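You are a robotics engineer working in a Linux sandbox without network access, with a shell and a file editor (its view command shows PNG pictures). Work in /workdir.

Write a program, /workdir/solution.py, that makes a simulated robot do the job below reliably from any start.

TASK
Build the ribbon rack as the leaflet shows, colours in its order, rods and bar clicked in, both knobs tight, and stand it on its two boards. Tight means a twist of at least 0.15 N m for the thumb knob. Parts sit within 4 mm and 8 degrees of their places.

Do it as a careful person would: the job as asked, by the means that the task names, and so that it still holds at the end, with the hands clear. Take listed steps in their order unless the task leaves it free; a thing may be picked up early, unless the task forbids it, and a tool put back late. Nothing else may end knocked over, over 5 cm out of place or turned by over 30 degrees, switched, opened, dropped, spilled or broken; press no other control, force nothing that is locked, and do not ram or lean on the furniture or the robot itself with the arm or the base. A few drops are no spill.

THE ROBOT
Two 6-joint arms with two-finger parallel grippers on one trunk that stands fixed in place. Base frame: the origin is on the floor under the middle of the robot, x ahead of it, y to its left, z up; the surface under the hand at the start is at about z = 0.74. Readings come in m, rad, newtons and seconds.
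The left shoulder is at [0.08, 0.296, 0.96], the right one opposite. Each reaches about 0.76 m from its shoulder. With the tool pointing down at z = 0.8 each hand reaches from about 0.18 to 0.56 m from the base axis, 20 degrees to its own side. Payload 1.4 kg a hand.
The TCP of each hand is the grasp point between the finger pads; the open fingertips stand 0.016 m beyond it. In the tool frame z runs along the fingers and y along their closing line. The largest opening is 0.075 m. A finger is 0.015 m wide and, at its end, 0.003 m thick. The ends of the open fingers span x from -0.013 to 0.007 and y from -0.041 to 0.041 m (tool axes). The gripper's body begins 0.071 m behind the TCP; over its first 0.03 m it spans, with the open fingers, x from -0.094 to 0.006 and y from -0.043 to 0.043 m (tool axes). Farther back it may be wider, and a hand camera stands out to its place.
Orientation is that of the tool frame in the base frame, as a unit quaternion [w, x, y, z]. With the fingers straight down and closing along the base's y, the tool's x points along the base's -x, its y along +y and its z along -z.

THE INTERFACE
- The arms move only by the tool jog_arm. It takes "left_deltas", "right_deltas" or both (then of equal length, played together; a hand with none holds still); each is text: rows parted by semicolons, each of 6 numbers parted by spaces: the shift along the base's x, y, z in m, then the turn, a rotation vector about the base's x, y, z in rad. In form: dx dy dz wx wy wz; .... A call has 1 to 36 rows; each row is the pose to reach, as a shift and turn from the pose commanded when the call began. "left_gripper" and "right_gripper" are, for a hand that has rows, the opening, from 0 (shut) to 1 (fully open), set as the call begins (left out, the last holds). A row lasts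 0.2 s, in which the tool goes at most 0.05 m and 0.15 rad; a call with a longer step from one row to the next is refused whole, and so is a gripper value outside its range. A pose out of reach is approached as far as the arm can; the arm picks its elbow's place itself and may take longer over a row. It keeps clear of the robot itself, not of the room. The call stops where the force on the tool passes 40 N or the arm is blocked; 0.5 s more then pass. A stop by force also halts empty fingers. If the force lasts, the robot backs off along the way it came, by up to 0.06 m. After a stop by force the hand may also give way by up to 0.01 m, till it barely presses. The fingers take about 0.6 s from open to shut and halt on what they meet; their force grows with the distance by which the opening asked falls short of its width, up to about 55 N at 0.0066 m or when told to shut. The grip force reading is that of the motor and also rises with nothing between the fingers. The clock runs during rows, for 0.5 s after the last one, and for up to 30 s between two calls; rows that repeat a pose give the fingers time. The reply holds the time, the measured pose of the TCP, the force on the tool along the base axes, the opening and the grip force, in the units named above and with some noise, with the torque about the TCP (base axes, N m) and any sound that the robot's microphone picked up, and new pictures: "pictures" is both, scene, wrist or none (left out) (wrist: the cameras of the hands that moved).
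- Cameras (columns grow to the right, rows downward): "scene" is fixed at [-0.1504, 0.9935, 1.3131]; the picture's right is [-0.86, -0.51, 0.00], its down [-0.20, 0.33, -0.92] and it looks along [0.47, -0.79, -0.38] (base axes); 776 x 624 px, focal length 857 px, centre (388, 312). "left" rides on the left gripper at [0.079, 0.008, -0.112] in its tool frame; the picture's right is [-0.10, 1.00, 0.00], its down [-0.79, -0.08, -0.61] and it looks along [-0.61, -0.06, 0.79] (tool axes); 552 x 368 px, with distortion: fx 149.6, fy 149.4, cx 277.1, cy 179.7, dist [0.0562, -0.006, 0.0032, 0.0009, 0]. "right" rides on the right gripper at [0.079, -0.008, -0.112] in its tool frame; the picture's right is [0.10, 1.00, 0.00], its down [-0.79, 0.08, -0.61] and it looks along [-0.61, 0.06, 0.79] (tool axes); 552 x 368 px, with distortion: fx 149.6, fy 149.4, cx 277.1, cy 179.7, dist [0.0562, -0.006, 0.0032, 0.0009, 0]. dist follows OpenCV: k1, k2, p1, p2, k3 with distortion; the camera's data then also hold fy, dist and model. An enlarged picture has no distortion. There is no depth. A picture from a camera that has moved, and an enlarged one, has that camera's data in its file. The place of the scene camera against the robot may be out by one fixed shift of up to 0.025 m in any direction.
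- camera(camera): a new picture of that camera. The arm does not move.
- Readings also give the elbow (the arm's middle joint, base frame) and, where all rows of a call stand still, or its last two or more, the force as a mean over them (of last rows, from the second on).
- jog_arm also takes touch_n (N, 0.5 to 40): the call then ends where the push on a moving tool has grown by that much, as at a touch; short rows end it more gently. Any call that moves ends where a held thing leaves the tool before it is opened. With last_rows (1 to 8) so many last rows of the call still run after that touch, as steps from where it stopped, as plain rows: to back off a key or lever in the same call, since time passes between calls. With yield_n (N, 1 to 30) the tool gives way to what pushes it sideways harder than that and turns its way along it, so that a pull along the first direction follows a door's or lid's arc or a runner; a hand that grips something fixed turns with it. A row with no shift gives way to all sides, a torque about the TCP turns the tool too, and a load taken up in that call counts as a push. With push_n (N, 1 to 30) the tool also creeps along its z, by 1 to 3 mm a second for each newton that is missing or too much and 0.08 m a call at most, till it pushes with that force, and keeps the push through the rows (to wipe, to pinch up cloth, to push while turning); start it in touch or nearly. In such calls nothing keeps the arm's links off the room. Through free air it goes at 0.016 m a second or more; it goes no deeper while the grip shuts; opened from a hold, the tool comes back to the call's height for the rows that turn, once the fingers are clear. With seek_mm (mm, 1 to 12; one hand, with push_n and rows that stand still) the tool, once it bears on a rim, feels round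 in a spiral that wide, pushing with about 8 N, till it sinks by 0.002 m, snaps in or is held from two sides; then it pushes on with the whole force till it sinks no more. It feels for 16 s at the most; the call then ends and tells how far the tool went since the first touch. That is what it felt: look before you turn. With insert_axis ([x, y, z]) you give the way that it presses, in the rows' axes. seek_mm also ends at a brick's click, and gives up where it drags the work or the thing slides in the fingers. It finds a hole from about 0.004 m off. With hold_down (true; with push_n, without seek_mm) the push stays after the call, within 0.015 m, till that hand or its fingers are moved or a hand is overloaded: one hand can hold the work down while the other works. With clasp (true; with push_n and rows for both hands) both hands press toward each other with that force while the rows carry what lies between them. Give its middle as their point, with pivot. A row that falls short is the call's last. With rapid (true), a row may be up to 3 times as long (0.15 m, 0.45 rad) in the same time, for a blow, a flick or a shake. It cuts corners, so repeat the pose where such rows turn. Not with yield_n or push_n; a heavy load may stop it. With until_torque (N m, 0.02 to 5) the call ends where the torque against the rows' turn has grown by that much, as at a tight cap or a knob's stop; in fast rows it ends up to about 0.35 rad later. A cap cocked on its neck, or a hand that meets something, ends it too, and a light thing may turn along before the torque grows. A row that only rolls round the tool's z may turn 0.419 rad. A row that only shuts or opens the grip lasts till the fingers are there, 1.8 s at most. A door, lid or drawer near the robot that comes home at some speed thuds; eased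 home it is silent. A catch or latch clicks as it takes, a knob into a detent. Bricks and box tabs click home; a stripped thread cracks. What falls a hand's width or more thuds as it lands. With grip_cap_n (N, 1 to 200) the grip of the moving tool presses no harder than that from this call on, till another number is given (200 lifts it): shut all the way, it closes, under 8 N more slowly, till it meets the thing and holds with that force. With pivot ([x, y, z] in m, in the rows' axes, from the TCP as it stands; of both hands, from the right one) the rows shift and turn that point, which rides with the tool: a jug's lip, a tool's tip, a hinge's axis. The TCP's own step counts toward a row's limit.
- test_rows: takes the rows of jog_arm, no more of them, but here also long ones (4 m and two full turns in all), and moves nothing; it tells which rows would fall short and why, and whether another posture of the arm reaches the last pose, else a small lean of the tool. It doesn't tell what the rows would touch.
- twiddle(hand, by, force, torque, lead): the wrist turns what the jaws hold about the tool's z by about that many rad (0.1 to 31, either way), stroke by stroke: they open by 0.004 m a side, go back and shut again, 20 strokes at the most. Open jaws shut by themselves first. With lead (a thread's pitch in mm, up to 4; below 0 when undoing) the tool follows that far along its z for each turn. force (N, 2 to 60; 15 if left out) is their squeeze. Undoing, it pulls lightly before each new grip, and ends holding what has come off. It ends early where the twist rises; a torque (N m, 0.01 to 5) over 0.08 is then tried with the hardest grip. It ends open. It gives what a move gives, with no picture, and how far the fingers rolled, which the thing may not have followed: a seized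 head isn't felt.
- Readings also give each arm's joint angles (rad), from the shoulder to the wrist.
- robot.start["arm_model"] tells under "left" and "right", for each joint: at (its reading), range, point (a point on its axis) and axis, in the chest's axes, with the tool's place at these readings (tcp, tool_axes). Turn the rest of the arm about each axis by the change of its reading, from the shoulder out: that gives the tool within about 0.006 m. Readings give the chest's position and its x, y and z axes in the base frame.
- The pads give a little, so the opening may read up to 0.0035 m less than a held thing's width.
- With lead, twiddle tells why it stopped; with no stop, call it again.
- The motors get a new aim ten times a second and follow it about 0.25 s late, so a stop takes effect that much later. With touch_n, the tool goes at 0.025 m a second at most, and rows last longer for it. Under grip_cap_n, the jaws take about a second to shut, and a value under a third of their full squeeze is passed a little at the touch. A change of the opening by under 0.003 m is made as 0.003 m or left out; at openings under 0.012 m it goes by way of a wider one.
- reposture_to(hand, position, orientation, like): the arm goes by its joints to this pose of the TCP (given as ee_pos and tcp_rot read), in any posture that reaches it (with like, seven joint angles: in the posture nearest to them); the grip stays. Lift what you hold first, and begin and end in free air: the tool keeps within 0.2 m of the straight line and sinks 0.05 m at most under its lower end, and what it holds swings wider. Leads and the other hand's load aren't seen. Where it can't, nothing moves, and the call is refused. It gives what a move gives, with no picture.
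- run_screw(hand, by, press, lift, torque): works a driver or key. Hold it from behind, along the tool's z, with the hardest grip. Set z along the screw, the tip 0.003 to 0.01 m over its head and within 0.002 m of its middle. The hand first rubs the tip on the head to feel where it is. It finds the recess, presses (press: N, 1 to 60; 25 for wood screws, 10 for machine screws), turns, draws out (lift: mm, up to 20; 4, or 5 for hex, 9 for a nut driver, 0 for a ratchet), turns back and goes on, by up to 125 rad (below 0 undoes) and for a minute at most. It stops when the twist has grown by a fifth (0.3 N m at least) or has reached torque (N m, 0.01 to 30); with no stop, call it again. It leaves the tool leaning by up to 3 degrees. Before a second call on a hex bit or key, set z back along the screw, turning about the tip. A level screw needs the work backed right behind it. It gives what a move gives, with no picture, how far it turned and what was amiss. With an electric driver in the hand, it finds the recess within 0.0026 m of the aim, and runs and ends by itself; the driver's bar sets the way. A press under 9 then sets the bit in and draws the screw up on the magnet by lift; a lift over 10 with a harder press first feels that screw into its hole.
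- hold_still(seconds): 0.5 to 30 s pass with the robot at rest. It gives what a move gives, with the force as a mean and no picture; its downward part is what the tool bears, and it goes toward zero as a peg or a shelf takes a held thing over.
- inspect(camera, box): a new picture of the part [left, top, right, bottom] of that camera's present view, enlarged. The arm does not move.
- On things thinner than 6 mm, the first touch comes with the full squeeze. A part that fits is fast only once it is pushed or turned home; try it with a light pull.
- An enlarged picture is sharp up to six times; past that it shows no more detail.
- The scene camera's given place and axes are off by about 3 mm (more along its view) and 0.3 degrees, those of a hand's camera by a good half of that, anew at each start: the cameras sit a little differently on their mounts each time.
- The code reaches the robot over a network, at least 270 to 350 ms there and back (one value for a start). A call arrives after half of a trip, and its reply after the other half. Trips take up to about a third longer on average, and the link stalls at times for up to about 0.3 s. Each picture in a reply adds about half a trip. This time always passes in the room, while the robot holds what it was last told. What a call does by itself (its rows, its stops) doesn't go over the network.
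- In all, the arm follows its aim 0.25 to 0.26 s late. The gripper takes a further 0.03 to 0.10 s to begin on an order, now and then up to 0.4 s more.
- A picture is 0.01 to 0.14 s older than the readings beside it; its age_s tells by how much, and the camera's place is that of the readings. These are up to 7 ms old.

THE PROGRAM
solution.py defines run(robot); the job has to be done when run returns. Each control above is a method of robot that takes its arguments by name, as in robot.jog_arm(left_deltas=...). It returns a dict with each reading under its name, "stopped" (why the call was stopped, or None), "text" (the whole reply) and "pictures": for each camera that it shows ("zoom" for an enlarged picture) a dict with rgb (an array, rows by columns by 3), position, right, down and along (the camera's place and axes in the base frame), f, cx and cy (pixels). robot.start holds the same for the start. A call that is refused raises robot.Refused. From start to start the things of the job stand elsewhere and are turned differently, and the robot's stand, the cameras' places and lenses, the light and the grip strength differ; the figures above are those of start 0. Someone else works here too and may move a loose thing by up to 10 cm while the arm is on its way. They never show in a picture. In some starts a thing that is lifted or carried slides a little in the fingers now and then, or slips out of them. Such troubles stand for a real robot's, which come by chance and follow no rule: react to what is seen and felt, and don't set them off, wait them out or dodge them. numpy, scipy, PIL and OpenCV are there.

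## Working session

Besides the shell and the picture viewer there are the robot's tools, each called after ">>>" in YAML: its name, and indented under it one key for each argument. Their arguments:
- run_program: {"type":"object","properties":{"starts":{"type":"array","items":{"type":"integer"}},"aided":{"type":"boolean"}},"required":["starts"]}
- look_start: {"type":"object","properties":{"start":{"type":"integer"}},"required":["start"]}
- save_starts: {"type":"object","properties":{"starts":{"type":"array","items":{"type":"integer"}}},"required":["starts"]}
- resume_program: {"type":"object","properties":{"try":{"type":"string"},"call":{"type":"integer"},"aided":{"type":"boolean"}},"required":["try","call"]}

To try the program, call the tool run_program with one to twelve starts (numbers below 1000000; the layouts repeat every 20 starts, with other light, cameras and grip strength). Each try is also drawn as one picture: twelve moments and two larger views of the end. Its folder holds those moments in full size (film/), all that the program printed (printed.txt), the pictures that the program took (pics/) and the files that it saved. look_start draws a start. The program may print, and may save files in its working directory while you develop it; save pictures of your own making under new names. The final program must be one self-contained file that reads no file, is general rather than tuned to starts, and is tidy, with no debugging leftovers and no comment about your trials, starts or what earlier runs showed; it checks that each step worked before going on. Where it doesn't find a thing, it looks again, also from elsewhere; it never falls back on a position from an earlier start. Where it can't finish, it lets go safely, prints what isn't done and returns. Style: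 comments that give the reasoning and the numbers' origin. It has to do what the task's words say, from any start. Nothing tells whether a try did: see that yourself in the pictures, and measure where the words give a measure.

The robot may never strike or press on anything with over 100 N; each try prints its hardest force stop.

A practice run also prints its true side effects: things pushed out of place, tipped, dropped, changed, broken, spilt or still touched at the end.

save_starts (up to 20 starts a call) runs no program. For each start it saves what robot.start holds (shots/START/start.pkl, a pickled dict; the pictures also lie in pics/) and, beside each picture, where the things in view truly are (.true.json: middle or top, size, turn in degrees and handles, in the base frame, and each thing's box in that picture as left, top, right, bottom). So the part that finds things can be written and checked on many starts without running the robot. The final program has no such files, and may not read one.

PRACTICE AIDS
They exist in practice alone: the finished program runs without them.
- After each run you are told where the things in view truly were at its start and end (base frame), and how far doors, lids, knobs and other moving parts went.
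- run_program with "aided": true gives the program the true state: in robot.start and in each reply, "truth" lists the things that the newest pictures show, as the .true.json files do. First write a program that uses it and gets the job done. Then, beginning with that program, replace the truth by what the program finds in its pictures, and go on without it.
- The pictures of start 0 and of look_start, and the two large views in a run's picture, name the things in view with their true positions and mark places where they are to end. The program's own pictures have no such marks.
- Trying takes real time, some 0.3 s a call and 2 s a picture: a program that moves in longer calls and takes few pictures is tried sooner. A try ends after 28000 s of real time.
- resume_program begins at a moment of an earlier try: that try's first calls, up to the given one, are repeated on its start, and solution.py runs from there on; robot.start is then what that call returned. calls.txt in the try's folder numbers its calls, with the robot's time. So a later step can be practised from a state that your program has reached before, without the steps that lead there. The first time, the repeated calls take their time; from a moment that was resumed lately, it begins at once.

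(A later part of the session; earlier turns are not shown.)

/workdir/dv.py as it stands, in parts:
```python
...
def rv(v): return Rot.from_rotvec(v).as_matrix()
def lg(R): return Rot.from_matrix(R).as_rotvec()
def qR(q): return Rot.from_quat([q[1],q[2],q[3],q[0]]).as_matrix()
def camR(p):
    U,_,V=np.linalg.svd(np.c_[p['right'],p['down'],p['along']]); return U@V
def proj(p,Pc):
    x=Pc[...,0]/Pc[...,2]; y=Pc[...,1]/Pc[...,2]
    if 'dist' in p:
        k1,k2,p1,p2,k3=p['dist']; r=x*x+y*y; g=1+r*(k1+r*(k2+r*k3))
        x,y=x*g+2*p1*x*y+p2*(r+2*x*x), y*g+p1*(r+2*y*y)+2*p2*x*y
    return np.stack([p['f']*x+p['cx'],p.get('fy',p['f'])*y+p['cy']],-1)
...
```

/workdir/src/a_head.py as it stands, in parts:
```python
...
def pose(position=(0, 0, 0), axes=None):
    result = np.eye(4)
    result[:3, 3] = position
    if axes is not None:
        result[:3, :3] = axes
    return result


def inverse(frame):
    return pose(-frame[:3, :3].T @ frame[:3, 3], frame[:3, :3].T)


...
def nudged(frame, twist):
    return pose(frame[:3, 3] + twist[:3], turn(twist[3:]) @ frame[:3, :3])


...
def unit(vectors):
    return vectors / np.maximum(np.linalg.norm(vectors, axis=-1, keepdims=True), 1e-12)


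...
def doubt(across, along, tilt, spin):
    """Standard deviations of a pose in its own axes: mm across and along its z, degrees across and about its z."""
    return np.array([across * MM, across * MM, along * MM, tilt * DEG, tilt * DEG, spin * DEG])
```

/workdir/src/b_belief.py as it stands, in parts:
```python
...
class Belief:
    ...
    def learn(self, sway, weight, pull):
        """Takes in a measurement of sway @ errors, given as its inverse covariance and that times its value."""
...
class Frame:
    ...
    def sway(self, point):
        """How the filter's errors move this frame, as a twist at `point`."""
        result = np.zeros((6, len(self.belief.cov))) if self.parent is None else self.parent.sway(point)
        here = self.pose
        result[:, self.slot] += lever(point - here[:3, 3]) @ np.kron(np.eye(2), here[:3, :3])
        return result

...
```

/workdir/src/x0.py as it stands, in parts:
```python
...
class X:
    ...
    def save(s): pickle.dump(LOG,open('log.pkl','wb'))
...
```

```bash
cd /workdir; cat > src/c_shapes.py <<'E'
# ---------------------------------------------------------------------------------------------------------------------
# The parts' shapes, measured in enlarged pictures. z runs along the rods.

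# Paint: hue in degrees, its tolerance, and the least saturation (about two thirds of what the part shows).
PAINTS = {"teal": (185, 22, 0.26), "wood": (31, 11, 0.25), "red": (-2, 13, 0.40), "orange": (22, 10, 0.42),
          "yellow": (48, 11, 0.45), "green": (133, 26, 0.26), "blue": (225, 16, 0.38), "purple": (269, 20, 0.30),
          "pink": (333, 14, 0.24)}

# Boards: origin under the middle, x toward the square-cornered edge that they stand on, y away from the bar.
BOARD_WIDTH, BOARD_LENGTH, BOARD_THICK, BOARD_CORNER = 58 * MM, 172 * MM, 14 * MM, 15 * MM
HOLES = {"bar": np.array([-3, -64, 0]) * MM, "middle": np.array([-3, -13, 0]) * MM, "far": np.array([-3, 52, 0]) * MM}
# Rods and bar: origin at the lower shoulder, which comes to rest on the teal board.
TENON, SPAN, STUD, PIN = 12 * MM, 92 * MM, 25 * MM, 12 * MM
ROLL_RADIUS = 26 * MM
ROLL_HEIGHTS = {"red": 18 * MM, "orange": 22 * MM, "yellow": 24 * MM, "green": 26 * MM,
                "purple": 26 * MM, "blue": 24 * MM, "pink": 22 * MM, "black": 18 * MM}
KNOB_RADIUS, KNOB_HEIGHT = 12.6 * MM, 15 * MM

EDGE_STEP = 1 * MM
# One row for each point on an edge. `out` leads off the painted face; `border` tells that the paint ends there.
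EDGE = np.dtype([("at", float, 3), ("along", float, 3), ("out", float, 3), ("paint", "U8"), ("border", bool)])


def edges(at, along, out, paint, border=True):
    result = np.zeros(len(at), EDGE)
    result["at"], result["along"], result["out"], result["paint"], result["border"] = at, along, out, paint, border
    return result


def circle(radius, centre=(0, 0), start=0.0, sweep=2 * np.pi):
    count = int(max(24, radius * sweep / EDGE_STEP))
    angles = start + sweep * (np.arange(count) + 0.5) / count
    return np.asarray(centre)[:2] + radius * np.c_[np.cos(angles), np.sin(angles)]


def screens(planes, eye, points):
    """Which points a convex body hides from the eye. It is given by its planes: normal . x + offset <= 0 inside."""
    at_eye = planes[:, :3] @ eye + planes[:, 3]
    closing = at_eye - (points @ planes[:, :3].T + planes[:, 3])
    share = at_eye / np.where(np.abs(closing) < 1e-12, 1e-12, closing)
    enter = np.where(closing >= 0, share, 0).max(axis=1)
    leave = np.where(closing < 0, share, 1).min(axis=1)
    return np.maximum(enter, 0) < np.minimum(leave, 1)


class Prism:
    """A convex outline (anticlockwise) drawn out along z. `rims` tells whether its lower and upper rim show clearly."""

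    def __init__(self, outline, low, high, paint, rims=(True, True)):
        self.low, self.high, self.paint, self.rims = low, high, paint, rims
        self.corners = np.c_[outline, np.zeros(len(outline))]
        sides = np.roll(self.corners, -1, axis=0) - self.corners
        self.normals = np.cross(unit(sides), UP)
        counts = np.maximum(1, np.round(np.linalg.norm(sides, axis=1) / EDGE_STEP)).astype(int)
        self.side = np.repeat(np.arange(len(sides)), counts)
        shares = np.concatenate([(np.arange(count) + 0.5) / count for count in counts])
        self.rim = self.corners[self.side] + shares[:, None] * sides[self.side]
        offsets = -(self.normals * self.corners).sum(axis=1)
        self.planes = np.r_[np.c_[self.normals, offsets], [[0, 0, 1, -high], [0, 0, -1, low]]]

    def edges(self, eye):
        facing = (self.normals * (eye - self.corners)).sum(axis=1) > 0
        front, out = facing[self.side], self.normals[self.side]
        found = []
        for height, way, clear in ((self.low, -1, self.rims[0]), (self.high, 1, self.rims[1])):
            face_seen = (eye[2] - height) * way > 0
            rim = edges(self.rim + height * UP, np.cross(UP, out), out if face_seen else way * UP, self.paint,
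                        front != face_seen)
            found.append(rim[clear & rim["border"]])
        heights = np.arange(self.low + EDGE_STEP / 2, self.high, EDGE_STEP)[:, None]
        for corner in np.flatnonzero(facing != np.roll(facing, 1)):
            out = unit(self.normals[corner] + self.normals[corner - 1])
            found.append(edges(self.corners[corner] + heights * UP, UP, out, self.paint))
        return np.concatenate(found)


class Marking:
    """Edges that hide nothing: a ring on a face, or a traced line."""

    planes = None

    def __init__(self, points, seen_from=None):
        self.points, self.seen_from = points, seen_from

    def edges(self, eye):
        if self.seen_from is None:
            return self.points
        # A face that is seen at a grazing angle shows its markings too squashed to use.
        return self.points[unit(eye - self.points["at"]) @ self.seen_from > 0.2]


def drum(radius, low, high, paint, rims=(True, True)):
    return Prism(circle(radius), low, high, paint, rims)


def ring(radius, height, paint, painted_inside, centre=(0, 0), face=1):
    flat = circle(radius, centre)
    out = unit(np.c_[flat - np.asarray(centre)[:2], np.zeros(len(flat))])
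    points = edges(np.c_[flat, np.full(len(flat), height)], np.cross(UP, out), out if painted_inside else -out, paint)
    return Marking(points, face * UP)


def board_shape(paint, bore):
    x, y, r = BOARD_WIDTH / 2, BOARD_LENGTH / 2, BOARD_CORNER
    outline = np.r_[[[x, -y], [x, y]], circle(r, (r - x, y - r), np.pi / 2, np.pi / 2),
                    circle(r, (r - x, r - y), np.pi, np.pi / 2)]
    # The paint ends at the foot of each hole's 1 mm chamfer.
    holes = [ring(bore, BOARD_THICK - 1 * MM, paint, False, centre) for centre in HOLES.values()]
    return [Prism(outline, 0, BOARD_THICK, paint)] + holes


def rod_shape(paint, radius, tip):
    chamfer = 1.2 * MM
    return [drum(4 * MM, chamfer - TENON, 0, paint, (True, False)),
            drum(radius, 0, SPAN - chamfer, paint),
            drum(3 * MM, SPAN, SPAN + tip - chamfer, "metal", (False, False)),
            drum(3 * MM - chamfer, SPAN + tip - chamfer / 2, SPAN + tip, "metal", (False, True))]


def roll_shape(colour):
    height = ROLL_HEIGHTS[colour]
    # Each face is a coloured ring between a cream hub and a cream rim.
    faces = [ring(radius, z, colour, inside, face=face) for radius, inside in ((11 * MM, False), (24 * MM, True))
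             for z, face in ((height, 1), (0, -1))]
    return [drum(25.2 * MM, 2 * MM, height - 2 * MM, colour, (False, False))] + faces


def knob_shape():
    return [drum(KNOB_RADIUS, 3 * MM, KNOB_HEIGHT, "red")]


class Part(Frame):
    """A frame with a shape. It takes part in pictures only once it has been found."""

    def __init__(self, belief, name, shape, paint):
        super().__init__(belief)
        self.name, self.shape, self.paint = name, shape, paint
        self.found = False

    def edges(self, eye):
        """The edges that face the eye, in base axes."""
        here = self.pose
        result = np.concatenate([piece.edges(put(inverse(here), eye)) for piece in self.shape])
        result["at"] = put(here, result["at"])
        result["along"] = result["along"] @ here[:3, :3].T
        result["out"] = result["out"] @ here[:3, :3].T
        return result

    def hides(self, eye, points, margin):
        """Which points lie behind this part, grown by `margin`."""
        back = inverse(self.pose)
        eye, points = put(back, eye), put(back, points)
        hidden = np.zeros(len(points), bool)
        for piece in self.shape:
            if piece.planes is not None:
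                hidden |= screens(piece.planes - [0, 0, 0, margin], eye, points)
        return hidden


E
cat > src/d_vision.py <<'E'
# ---------------------------------------------------------------------------------------------------------------------
# Pictures, and matching parts in them.

def soft(value, limit, width):
    """A soft test of value > limit."""
    return np.clip((value - limit) / width + 0.5, 0, 1)


def sample(image, pixels):
    """Values between the pixels; a pixel's middle lies at half coordinates."""
    return map_coordinates(image, [pixels[..., 1] - 0.5, pixels[..., 0] - 0.5], order=1, mode="nearest")


def white_balance(rgb):
    """Gains that make the table grey: it is the bright, nearly colourless area in the picture's upper half."""
    upper = rgb[:len(rgb) // 2].reshape(-1, 3).astype(np.float32)
    bright = upper.max(axis=1)
    table = (bright > np.percentile(bright, 60)) & (upper.min(axis=1) > 0.7 * bright)
    white = np.median(upper[table], axis=0) if table.any() else np.ones(3)
    return (white.mean() / white).astype(np.float32)


class Lens:
    """Maps points in a camera's own axes to pixels and back."""

    def __init__(self, data):
        self.focal = np.array([data["f"], data.get("fy", data["f"])])
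        self.centre = np.array([data["cx"], data["cy"]])
        self.distortion = np.array(data.get("dist", np.zeros(5)), float)
        self.size = np.array(data["rgb"].shape[1::-1])

    def distort(self, flat):
        k1, k2, p1, p2, k3 = self.distortion
        x, y = flat[..., 0], flat[..., 1]
        r2 = x * x + y * y
        bulge = 1 + np.minimum(r2, 5) * (k1 + np.minimum(r2, 5) * (k2 + np.minimum(r2, 5) * k3))
        return np.stack([x * bulge + 2 * p1 * x * y + p2 * (r2 + 2 * x * x),
                         y * bulge + p1 * (r2 + 2 * y * y) + 2 * p2 * x * y], axis=-1)

    def project(self, points):
        return self.distort(points[..., :2] / np.maximum(points[..., 2:], 1e-3)) * self.focal + self.centre

    def rays(self, pixels):
        target = (np.asarray(pixels, float) - self.centre) / self.focal
        flat = target.copy()
        for _ in range(8):
            flat += 0.9 * (target - self.distort(flat))
        return np.concatenate([flat, np.ones(flat.shape[:-1] + (1,))], axis=-1)


class Picture:
    """One picture of a hand's camera. It is valid until that arm moves."""

    def __init__(self, data, camera, gains):
        self.lens, self.camera = Lens(data), camera
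        self.rgb = data["rgb"].astype(np.float32) * gains
        self.hsv = cv2.cvtColor(cv2.GaussianBlur(self.rgb, (0, 0), 0.8) / 255, cv2.COLOR_RGB2HSV)
        self.white = np.percentile(self.hsv[..., 2], 90)
        self.cache = {}

    def project(self, points):
        return self.lens.project(put(inverse(self.camera.pose), points))

    def on_level(self, pixels, height):
        """Where the pixels' rays meet a level plane (far away for rays that do not)."""
        rays = self.lens.rays(pixels) @ self.camera.pose[:3, :3].T
        eye = self.camera.position
        return eye + rays * ((height - eye[2]) / np.minimum(rays[..., 2:], -1e-3))

    def paint(self, name):
        """How well each pixel fits a paint, from 0 to 1."""
        if name not in self.cache:
            hue, saturation, value = np.moveaxis(self.hsv, 2, 0)
            if name == "black":
                self.cache[name] = soft(0.4 * self.white, value, 0.15 * self.white)
            else:
                middle, tolerance, least = PAINTS[name]
                off = np.abs((hue - middle + 180) % 360 - 180)
                self.cache[name] = (soft(tolerance, off, 6) * soft(saturation, least, 0.1)
                                    * soft(value, 0.16 * self.white, 0.05))
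        return self.cache[name]

    def grain(self, blur):
        """Edge strength by direction (xx, xy, yy), capped so that faint edges count nearly as much as bold ones."""
        if blur not in self.cache:
            smooth = cv2.GaussianBlur(self.rgb, (0, 0), 1.2)
            dx, dy = (cv2.Sobel(smooth, -1, a, b, scale=0.125) for a, b in ((1, 0), (0, 1)))
            tensor = np.stack([(dx * dx).sum(2), (dx * dy).sum(2), (dy * dy).sum(2)], axis=2)
            tensor /= tensor[..., :1] + tensor[..., 2:] + 16
            self.cache[blur] = cv2.GaussianBlur(tensor, (0, 0), blur)
        return self.cache[blur]

    def painted(self, points, inside, outside):
        """How well the pixels on both sides of edges fit their paint. Bare metal may look like anything."""
        result = np.ones(inside.shape[:-1])
        for name in set(points["paint"]) - {"metal"}:
            these, fit = points["paint"] == name, self.paint(name)
            result[these] = sample(fit, inside[these]) * (1 - 0.7 * sample(fit, outside[these]))
        return result


class Outline:
    """A part's visible edges in a picture, and how they move with a twist of the part."""

    SPACING = 4     # pixels between edge points; closer ones would tell nothing new

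    def __init__(self, picture, part, others):
        eye, origin = picture.camera.position, part.position
        points = part.edges(eye)
        pixels = picture.project(points["at"])
        keep = np.all((pixels > 4) & (pixels < picture.lens.size - 4), axis=1)
        points, pixels = points[keep], pixels[keep]
        keep = np.sort(np.unique(np.floor(pixels / self.SPACING), axis=0, return_index=True)[1])
        points = points[keep]
        # A part's own pieces are shrunk and the sight lines ended early, so that an edge does not hide itself.
        short = points["at"] + 2.5 * MM * unit(eye - points["at"])
        hidden = part.hides(eye, short, -0.2 * MM)
        for other in others:
            if other is not part:
                hidden |= other.hides(eye, short, 0.6 * MM)
        self.points = points = points[~hidden]
        self.pixels = picture.project(points["at"])
        step = 0.1 * MM
        by_shift = np.stack([picture.project(points["at"] + step * e) - self.pixels for e in np.eye(3)], axis=2) / step
        by_turn = np.cross((points["at"] - origin)[:, None, :], by_shift)
        self.motion = np.concatenate([by_shift, by_turn], axis=2)
        along = unit(np.einsum("nij,nj->ni", by_shift, points["along"]))
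        normals = np.c_[along[:, 1], -along[:, 0]]
        self.normals = normals * np.sign(np.einsum("ni,nij,nj->n", normals, by_shift, points["out"]))[:, None]
        self.slopes = np.einsum("ni,nij->nj", self.normals, self.motion)

    def rate(self, picture, twists, blur):
        """A rough score for each of many twists."""
        few = slice(None, None, max(1, len(self.points) // 100))
        normals = self.normals[few, None]
        pixels = self.pixels[few, None] + np.einsum("nij,mj->nmi", self.motion[few], twists)
        column, row = np.moveaxis(np.clip(pixels, 0, picture.lens.size - 1).astype(int), 2, 0)
        tensor = picture.grain(blur)[row, column]
        x, y = normals[..., 0], normals[..., 1]
        across = tensor[..., 0] * x * x + 2 * tensor[..., 1] * x * y + tensor[..., 2] * y * y
        gap = (1.5 + blur / 2) * normals
        return (across * (0.1 + picture.painted(self.points[few], pixels - gap, pixels + gap))).mean(axis=0)

    def roughly(self, picture, spread):
        """The best twist within a covariance, by sampling ever more closely round the best samples."""
        random = np.random.default_rng(0)
        values, vectors = np.linalg.eigh(spread)
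        root = vectors * np.sqrt(np.maximum(values, 0))
        reach = np.sqrt(np.mean(np.square(self.slopes @ root).sum(axis=1)))
        best, scale = np.zeros((1, 6)), 1.3
        while True:
            blur = int(np.clip(reach * scale / 4, 1, 6))
            trials = best[random.integers(len(best), size=500)] + scale * random.normal(size=(500, 6))
            trials = np.r_[best, trials]
            scores = self.rate(picture, trials @ root.T, blur) * np.exp(-np.square(trials).sum(axis=1) / 150)
            best, scale = trials[np.argsort(-scores)[:8]], scale / 2.2
            if reach * scale < 0.7:
                return root @ best[0]

    def measure(self, picture, window):
        """For each point: how far off along its normal the edge really is, and how sure that is."""
        steps = np.arange(-window - 4, window + 4.1, 0.5)
        normals = self.normals[:, None]
        line = self.pixels[:, None] + steps[None, :, None] * normals
        sideways = normals[..., ::-1] * [1, -1]
        profile = np.stack([sum(sample(picture.rgb[..., c], line + k * sideways) for k in (-1, 0, 1)) / 3
                            for c in range(3)], axis=2)
        slope = 2 * np.linalg.norm(gaussian_filter1d(profile, 1.6, axis=1, order=1), axis=2)
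        peak = (slope >= np.roll(slope, 1, axis=1)) & (slope > np.roll(slope, -1, axis=1)) & (np.abs(steps) <= window)
        sure = peak * soft(slope, 3, 4) * picture.painted(self.points, line - 2.5 * normals, line + 2.5 * normals)
        pick = (sure * np.sqrt(slope) * np.exp(-np.square(steps / window))).argmax(axis=1)
        pick = np.clip(pick, 5, len(steps) - 6)
        rows = np.arange(len(pick))
        # The lens blurs light, not the picture's gamma-coded values: the edge is the middle of the step in light.
        light = (profile[rows[:, None], pick[:, None] + np.arange(-5, 6)] / 255) ** 2.2
        rise = np.maximum(np.einsum("nsc,nc->ns", np.diff(light, axis=1), light[:, -1] - light[:, 0]), 0) ** 2
        middle = rise @ (np.arange(10) - 4.5) / np.maximum(rise.sum(axis=1), 1e-20) / 2
        return steps[pick] + middle, sure[rows, pick]


class Match:
    """Fits one part in one picture, starting from the estimate. Nothing is changed until `accept`."""

    EDGE_NOISE = 0.35                           # pixels
    INDEPENDENT = 40                            # neighbouring points share their errors: count at most this many
    FLOOR = doubt(0.12, 0.12, 0.08, 0.08)       # the shapes and the lens are known no better

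    def __init__(self, picture, part, others, search=None):
        self.part, self.quality, self.count = part, 0.0, 0
        start, self.origin = part.local, part.position
        self.sway = part.sway(self.origin) - picture.camera.sway(self.origin)
        self.spread = self.sway @ part.belief.cov @ self.sway.T + np.diag(self.FLOOR ** 2)
        self.twist = np.zeros(6)
        spread = self.spread
        if search is not None:
            spread = np.linalg.inv(np.linalg.inv(spread) + np.diag(search ** -2.0))
        base, carrier = part.pose, pose() if part.parent is None else part.parent.pose
        try:
            for window in (None, 5, 3, 2):
                part.local = inverse(carrier) @ nudged(base, self.twist)
                self.outline = Outline(picture, part, others)
                self.count = len(self.outline.points)
                if self.count < 10:
                    self.quality = 0.0
                    return
                if window is None:
                    self.twist = self.outline.roughly(picture, spread)
                else:
                    self.refine(picture, window)
        finally:
            part.local = start
        self.pose = nudged(base, self.twist)

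    def refine(self, picture, window):
        offsets, sure = self.outline.measure(picture, window)
        # A seventh unknown takes up how much wider or narrower the blur makes the whole part look.
        slopes = np.c_[self.outline.slopes, np.ones(self.count)]
        offsets = offsets + slopes[:, :6] @ self.twist
        prior = np.zeros((7, 7))
        prior[:6, :6], prior[6, 6] = np.linalg.inv(self.spread), 0.25 ** -2
        solution = np.r_[self.twist, 0]
        for tolerance in np.geomspace(window, max(0.8, window / 3), 6):
            self.misses = offsets - slopes @ solution
            weights = sure / (1 + np.square(self.misses / tolerance)) ** 2
            weights *= min(1, self.INDEPENDENT / max(weights.sum(), 1e-9)) / self.EDGE_NOISE ** 2
            weight, pull = slopes.T @ (weights[:, None] * slopes), slopes.T @ (weights * offsets)
            solution = np.linalg.solve(weight + prior, pull)
        self.twist = solution[:6]
        share = weight[:6, 6] / (weight[6, 6] + prior[6, 6])
        self.weight, self.pull = weight[:6, :6] - np.outer(share, weight[6, :6]), pull[:6] - share * pull[6]
        self.hits = (sure > 0.25) & (np.abs(self.misses) < 1.2)
        self.quality = self.hits.mean()
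        self.surprise = np.sqrt(self.twist @ prior[:6, :6] @ self.twist)

    def accept(self):
        damping = np.linalg.inv(np.eye(6) + self.weight @ np.diag(self.FLOOR ** 2))
        self.part.belief.learn(self.sway, damping @ self.weight, damping @ self.pull)


E
cat > a5.py <<'E'
# fingertip silhouettes, traced in tool axes
from dv import *
L=pickle.load(open('runs/006_start14/log.pkl','rb')); st=L[0][2]
def mount(st,h):
    p=st['pictures'][h]; R=qR(st[h+'_tcp_rot']); return R.T@camR(p), R.T@(p['position']-st[h+'_ee_pos'])
for i in (0,1,2,3,4):
    d=pickle.load(open(f'shots/{i}/start.pkl','rb'))
    for h in ('left','right'): M,t=mount(d,h); p=d['pictures'][h]; print(i,h,t*1e3,np.degrees(lg(M)),p['f'],p['cx'],p['cy'],p['dist'].round(4).tolist())
E
python3 a5.py
```

```text
0 left [  78.86    7.91 -112.23] [-28.36 -31.48  91.84] 149.6 277.1 179.7 [0.0562, -0.006, 0.0032, 0.0009, 0.0]
0 right [  79.16   -7.98 -111.99] [-30.54 -27.75  81.17] 149.6 277.1 179.7 [0.0562, -0.006, 0.0032, 0.0009, 0.0]
1 left [  79.19    7.67 -111.81] [-28.27 -31.25  91.71] 149.6 277.1 179.7 [0.0562, -0.006, 0.0032, 0.0009, 0.0]
1 right [  78.82   -7.55 -111.67] [-30.44 -27.69  81.08] 149.6 277.1 179.7 [0.0562, -0.006, 0.0032, 0.0009, 0.0]
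2 left [  79.1     8.02 -112.18] [-28.51 -31.25  91.73] 149.6 277.1 179.7 [0.0562, -0.006, 0.0032, 0.0009, 0.0]
2 right [  79.     -7.92 -111.53] [-30.66 -27.62  81.07] 149.6 277.1 179.7 [0.0562, -0.006, 0.0032, 0.0009, 0.0]
3 left [  79.15    8.05 -112.08] [-28.44 -31.25  91.66] 149.6 277.1 179.7 [0.0562, -0.006, 0.0032, 0.0009, 0.0]
3 right [  78.9    -8.09 -111.73] [-30.61 -27.58  81.11] 149.6 277.1 179.7 [0.0562, -0.006, 0.0032, 0.0009, 0.0]
4 left [  78.76    7.82 -112.14] [-28.4  -31.43  91.84] 149.6 277.1 179.7 [0.0562, -0.006, 0.0032, 0.0009, 0.0]
4 right [  78.53   -7.08 -111.73] [-30.53 -27.66  81.11] 149.6 277.1 179.7 [0.0562, -0.006, 0.0032, 0.0009, 0.0]
```

```bash
cd /workdir; cat > a5.py <<'E'
from dv import *
def mount(r,p,h):
    R=qR(r[h+'_tcp_rot']); return np.r_[R.T@(p['position']-r[h+'_ee_pos'])*1e3,np.degrees(lg(R.T@camR(p)))]
for h in ('left','right'):
    M=[]
    for i in range(20):
        d=pickle.load(open(f'shots/{i}/start.pkl','rb')); M.append(mount(d,d['pictures'][h],h))
    print(h,np.mean(M,0),np.std(M,0))
for f in ('004_start4','005_start6','005_start14','006_start14'):
    L=pickle.load(open(f'runs/{f}/log.pkl','rb')); M=[];M2=[]
    for n,kw,r in L[1:]:
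        if 'left_ee_pos' in r: last=r
        for k,p in r.get('pictures',{}).items():
            if k=='left' or kw.get('camera')=='left': (M if 'left_ee_pos' in r else M2).append(mount(last,p,'left'))
    for m in (M,M2):
        if m: print(f,len(m),np.mean(m,0),np.std(m,0))
print([ (n,list(r.keys())) for n,kw,r in L[1:4]])
E
python3 a5.py
```

```text
left [  79.      7.76 -112.05  -28.42  -31.37   91.78] [0.28 0.26 0.16 0.07 0.08 0.07]
right [  78.92   -7.66 -111.76  -30.54  -27.71   81.11] [0.3  0.31 0.16 0.07 0.07 0.06]
004_start4 10 [  78.92    7.48 -111.97  -28.51  -31.34   91.75] [0.19 0.23 0.19 0.06 0.05 0.04]
004_start4 3 [  78.83    7.51 -111.91  -28.51  -31.32   91.73] [0.01 0.06 0.03 0.   0.03 0.02]
005_start6 28 [  79.11    7.59 -112.15  -28.42  -31.3    91.8 ] [0.32 0.28 0.16 0.06 0.06 0.07]
005_start14 28 [  78.94    7.65 -112.03  -28.46  -31.39   91.76] [0.26 0.29 0.27 0.05 0.06 0.04]
006_start14 1 [  78.66    7.49 -112.37  -28.44  -31.43   91.69] [0. 0. 0. 0. 0. 0.]
006_start14 2 [  78.62    7.86 -111.99  -28.35  -31.33   91.76] [0. 0. 0. 0. 0. 0.]
[('jog_arm', ['stopped', 'text', 'time', 'left_ee_pos', 'left_tcp_rot', 'left_wrist_force', 'left_torque', 'left_gripper_width', 'left_gripper_force', 'left_joint angles', 'left_elbow', 'right_ee_pos', 'right_tcp_rot', 'right_wrist_force', 'right_torque', 'right_gripper_width', 'right_gripper_force', 'right_joint angles', 'right_elbow', "left joints allow a turn about the tool's z of", 'chest position', 'chest axes', 'truth', 'pictures']), ('jog_arm', ['stopped', 'text', 'time', 'left_ee_pos', 'left_tcp_rot', 'left_wrist_force', 'left_torque', 'left_gripper_width', 'left_gripper_force', 'left_joint angles', 'left_elbow', 'right_ee_pos', 'right_tcp_rot', 'right_wrist_force', 'right_torque', 'right_gripper_width',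 'right_gripper_force', 'right_joint angles', 'right_elbow', "right joints allow a turn about the tool's z of", 'chest position', 'chest axes', 'truth', 'pictures']), ('inspect', ['stopped', 'text', '2.08 times; it has an f, cx and cy of its own', 'truth', 'pictures'])]
```

```bash
cd /workdir; cat > a6.py <<'E'
from dv import *
L=pickle.load(open('runs/006_start14/log.pkl','rb'))
Z=[]
for n,kw,r in L:
    if 'left_ee_pos' in r: last=r
    if 'zoom' in r.get('pictures',{}): Z.append((r['pictures']['zoom'],last['right_gripper_width']))
M=rv(np.radians([-30.54,-27.71,81.11])); t=np.array([79,-7.7,-112])*1e-3
def sil(p,phi):
    # lateral positions (y/rho) of dark/light steps along one epipolar line
    s=np.linspace(-.5,.6,2200); d=np.c_[-np.sin(phi)+0*s,s,np.cos(phi)+0*s]
    uv=proj(p,d@M); g=(p['rgb'].max(2)/255.)**2.2; H,W=g.shape
    v=map_coordinates(g,[uv[:,1]-.5,uv[:,0]-.5],order=1,cval=np.nan)
    dark=v<.09; i=np.flatnonzero((dark[1:]!=dark[:-1])&~np.isnan(v[1:])&~np.isnan(v[:-1])); return s[i]
A,B=Z[3],Z[9]
print(A[1],B[1],A[0]['f'],B[0]['f'])
for ph in np.arange(28,50,1.):
    a,b=sil(A[0],np.radians(ph)),sil(B[0],np.radians(ph))
    if len(a)==4 and len(b)==4:
        dy=(B[1]-A[1])/2*np.array([-1,-1,1,1]); rho=dy/(b-a); y=t[1]+a*rho-A[1]/2*np.array([-1,-1,1,1])
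        print(ph,'x',(t[0]-rho*np.sin(np.radians(ph)))*1e3,'z',(t[2]+rho*np.cos(np.radians(ph)))*1e3,'y',y*1e3)
    else: print(ph,a,b)
E
python3 a6.py; python3 - <<'E'
from PIL import Image
a=Image.open('/workdir/shots/2/pics/000_scene.png').crop((170,0,570,320)).resize((800,640),Image.LANCZOS).point(lambda v:min(255,v*2))
b=Image.open('/workdir/shots/6/pics/000_scene.png').crop((170,0,570,350)).resize((731,640),Image.LANCZOS).point(lambda v:min(255,v*2))
W=Image.new('RGB',(1531,640)); W.paste(a,(0,0)); W.paste(b,(800,0)); W.save('/workdir/w/m.png')
E
```

```text
0.03 0.075 902.1 605.2
28.0 [-0.23 -0.23  0.01  0.03  0.28  0.28] [-0.36]
29.0 [0.01 0.02 0.02 0.02 0.02 0.04] [-0.35 -0.05  0.37  0.41]
30.0 [-0.06 -0.06  0.01  0.04  0.16  0.17] [-0.22 -0.21  0.31  0.32  0.36  0.4 ]
31.0 [-0.08 -0.05  0.01  0.04  0.15  0.18] [-0.23 -0.2   0.3   0.34  0.35  0.39]
32.0 [-0.08 -0.05  0.01  0.04  0.15  0.19] [-0.24 -0.2   0.29  0.38  0.39  0.39  0.5   0.51]
33.0 [-0.09 -0.05  0.01  0.04  0.15  0.2 ] [-0.26 -0.19  0.29  0.37  0.38  0.38  0.48  0.48  0.5   0.5   0.5   0.5 ]
34.0 [-0.1  -0.05  0.02  0.04  0.14  0.21] [-0.27 -0.19  0.29  0.39  0.42  0.42  0.48  0.48  0.5   0.5   0.52]
35.0 [-0.11 -0.05  0.02  0.05  0.15  0.22] [-0.28 -0.19  0.29  0.41  0.42  0.44  0.44  0.45  0.45  0.45  0.49  0.49]
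36.0 [-0.12 -0.05  0.02  0.03  0.15  0.24] [-0.29 -0.2   0.29  0.44  0.44  0.44  0.45  0.45  0.45  0.46]
37.0 [-0.13 -0.05  0.02  0.02  0.15  0.25  0.29  0.29] [-0.31 -0.2   0.29  0.44  0.44  0.45  0.45  0.46  0.46  0.47  0.48  0.48  0.52  0.52]
38.0 [-0.14 -0.05  0.15  0.27] [-0.33 -0.2   0.28  0.46  0.47]
39.0 [-0.16 -0.05  0.15  0.29] [-0.35 -0.2   0.27]
40.0 [-0.17 -0.05  0.04  0.05  0.15  0.31  0.33  0.33  0.33] [-0.37 -0.2   0.26]
41.0 [-0.26 -0.25 -0.25 -0.19 -0.05  0.04  0.05  0.15] [-0.2   0.25]
42.0 [-0.25 -0.25 -0.2  -0.05  0.04  0.05  0.15] [-0.2   0.26]
43.0 [-0.22 -0.05  0.04  0.05  0.15] [-0.2   0.18  0.25  0.27]
44.0 [-0.23 -0.05  0.15] [-0.2   0.18  0.25  0.3 ]
45.0 [-0.25 -0.05  0.15] [-0.2  0.3]
46.0 [-0.05  0.15] [-0.2  0.3]
47.0 [-0.06  0.16] [-0.2  0.3]
48.0 [-0.06  0.16] [-0.2   0.31]
49.0 [-0.06  0.16] [-0.2   0.31]
```

View /workdir/w/m.png

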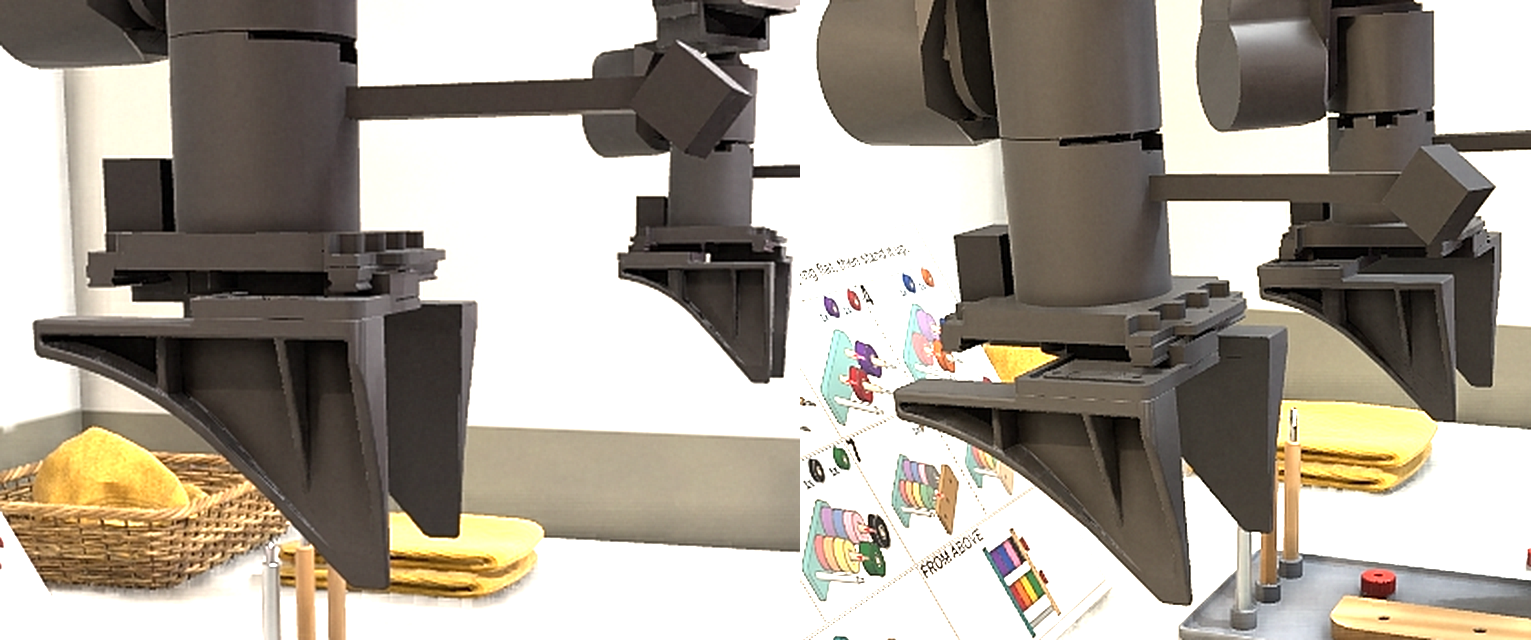

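```bash
cd /workdir; python3 - <<'E'
import re
s=open('a6.py').read()
s=s.replace("dark=v<.09","dark=v<.045").replace("np.arange(28,50,1.)","np.r_[29.6,30,30.5,np.arange(31,46,1.)]").replace("    if len(a)==4","    a=np.r_[a[a<-.02][-2:],a[a>.1][:2]]; b=np.r_[b[b<-.15][-2:],b[b>.2][:2]]\n    if len(a)==4").replace("-.5,.6,2200","-.5,.6,11000")
open('a6.py','w').write(s)
E
python3 a6.py
```

```text
0.03 0.075 902.1 605.2
29.6 [] [0.37 0.39]
30.0 [0.16 0.16] [0.31 0.32]
30.5 x [3.98 2.62 2.37 4.85] z [15.36 17.66 18.1  13.88] y [-3.26 -0.38  0.08  2.52]
31.0 x [3.95 0.81 1.08 4.82] z [12.9  18.12 17.69 11.46] y [-3.7  -0.53 -0.09  3.03]
32.0 x [ 3.92 -3.28 -2.38 13.24] z [ 8.15 19.67 18.23 -6.76] y [-4.54 -0.88  0.1   0.85]
33.0 x [ 3.96 -7.41 -5.39  5.32] z [ 3.54 21.06 17.95  1.46] y [-5.29 -1.25 -0.01  4.51]
34.0 x [  3.89 -12.03  -7.7    5.26] z [-0.65 22.96 16.54 -2.67] y [-6.06 -1.92 -0.04  5.31]
35.0 x [  3.98 -16.02  -9.93   5.35] z [-4.85 23.71 15.01 -6.81] y [-6.76 -2.62  0.04  6.  ]
36.0 x [  3.82 -20.58 -11.64   5.49] z [ -8.53  25.06  12.75 -10.83] y [-7.51 -3.42 -0.02  6.73]
37.0 x [  3.91 -24.43 -13.8    5.73] z [-12.35  25.26  11.15 -14.77] y [-8.78 -4.02  0.13  7.99]
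38.0 x [  25.93  -27.38  -18.41 -568.25] z [-44.07  24.16  12.67 716.44] y [  1.49  -4.25   0.79 261.65]
39.0 x [ 29.09 -25.64 -28.59   6.24] z [-50.37  17.23  20.86 -22.15] y [ 2.24 -3.09  2.75 10.62]
40.0 x [   3.91  -33.28  -41.71 1049.56] z [  -22.52    21.81    31.86 -1268.67] y [ -13.     -4.87    5.39 -485.6 ]
41.0 x [  4.49 -29.21 -55.79 417.53] z [ -26.29   12.48   43.06 -501.44] y [ -14.1    -3.04    8.17 -190.34]
42.0 [-0.05 -0.05  0.15  0.34] [-0.2   0.26  0.27]
43.0 [-0.05 -0.05  0.15] [-0.2   0.23  0.24]
44.0 [-0.06 -0.06  0.15] [-0.2  0.3]
45.0 [-0.07 -0.06  0.15] [-0.2  0.3]
```

```bash
cd /workdir; cat > a7.py <<'E'
from dv import *
def ray(i,u,v):
    p=pickle.load(open(f'shots/{i}/start.pkl','rb'))['pictures']['scene']; return p['position'],camR(p)@[(u-p['cx'])/p['f'],(v-p['cy'])/p['f'],1]
def tri(obs):
    A=0;b=0
    for o in obs:
        c,d=ray(*o); d=d/np.linalg.norm(d); M=np.eye(3)-np.outer(d,d); A=A+M;b=b+M@c
    return np.linalg.solve(A,b)
np.set_printoptions(precision=3)
print('top corner L',tri([(0,394,503),(1,1105-776,526),(5,1139-776,478),(10,467,1090-624),(12,328,543),(14,383,1160-624),(7,1112-776,1188-624)]))
print('bottom corner L',tri([(0,394,560),(1,1105-776,588),(5,1139-776,515),(10,467,1156-624),(12,328,601),(14,383,1216-624)]))
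print('top corner R',tri([(0,646,245),(1,1459-776,270),(5,1304-776,257),(12,633,277),(14,633,883-624),(11,1134-776,1146-624),(13,1408-776,143),(2,639,880-624)]))
def onz(i,u,v,z=.74):
    c,d=ray(i,u,v); return c+d*(z-c[2])/d[2]
for i,a,b in [(0,(160,391),(350,312)),(2,(20,1126-624),(227,977-624)),(4,(115,428),(371,322)),(6,(175,1099-624),(341,945-624)),(8,(160,408),(380,295)),(9,(890-776,444),(1078-776,282)),(13,(979-776,360),(1124-776,203)),(15,(886-776,1079-624),(1071-776,940-624)),(10,(139,1104-624),(290,1010-624)),(11,(1207-776,808-624),(1335-776,965-624))]:
    T={t['name']:t['centre'] for c in ('scene','left','right') for t in json.load(open(f'shots/{i}/pics/000_{c}.true.json'))['things']}
    print(i,'leaflet foot',onz(i,*a),onz(i,*b),'bar',T['guide bar'],'tray',T.get('reel tray'))
print('leaflet top',[onz(4,0,130,z) for z in (.92,.95,.98)])
print('table edge',onz(4,717,263),onz(4,617,623),onz(2,590,902-624),onz(15,1376-776,862-624),onz(13,1428-776,66),onz(0,361,615))
E
python3 a7.py
```

```text
top corner L [0.159 0.445 0.857]
bottom corner L [0.156 0.452 0.809]
top corner R [ 0.168 -0.426  0.853]
0 leaflet foot [0.681 0.227 0.74 ] [ 0.607 -0.157  0.74 ] bar [0.532, -0.131, 0.804] tray [0.396, 0.237, 0.745]
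2 leaflet foot [0.649 0.221 0.74 ] [ 0.688 -0.199  0.74 ] bar [0.543, -0.172, 0.804] tray [0.433, 0.192, 0.745]
4 leaflet foot [0.655 0.202 0.74 ] [ 0.588 -0.225  0.74 ] bar [0.511, -0.12, 0.804] tray [0.385, 0.224, 0.745]
6 leaflet foot [0.524 0.23  0.74 ] [ 0.543 -0.184  0.74 ] bar [0.434, -0.157, 0.804] tray [0.34, 0.227, 0.745]
8 leaflet foot [0.627 0.205 0.74 ] [ 0.595 -0.197  0.74 ] bar [0.527, -0.132, 0.804] tray [0.395, 0.231, 0.745]
9 leaflet foot [0.554 0.214 0.74 ] [ 0.57 -0.19  0.74] bar [0.435, -0.183, 0.804] tray None
13 leaflet foot [0.622 0.265 0.74 ] [ 0.586 -0.135  0.74 ] bar [0.479, -0.177, 0.804] tray None
15 leaflet foot [0.595 0.212 0.74 ] [ 0.575 -0.198  0.74 ] bar [0.493, -0.144, 0.804] tray [0.391, 0.269, 0.745]
10 leaflet foot [0.553 0.263 0.74 ] [ 0.526 -0.133  0.74 ] bar [0.454, -0.17, 0.804] tray [0.353, 0.163, 0.745]
11 leaflet foot [0.584 0.159 0.74 ] [ 0.575 -0.252  0.74 ] bar [0.457, -0.25, 0.804] tray [0.351, 0.126, 0.745]
leaflet top [array([ 2.111, -1.045,  0.92 ]), array([ 1.661, -0.631,  0.95 ]), array([ 1.211, -0.217,  0.98 ])]
table edge [ 0.183 -0.823  0.74 ] [0.177 0.32  0.74 ] [ 0.264 -0.838  0.74 ] [ 0.179 -0.769  0.74 ] [ 0.187 -0.815  0.74 ] [0.195 0.46  0.74 ]
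```

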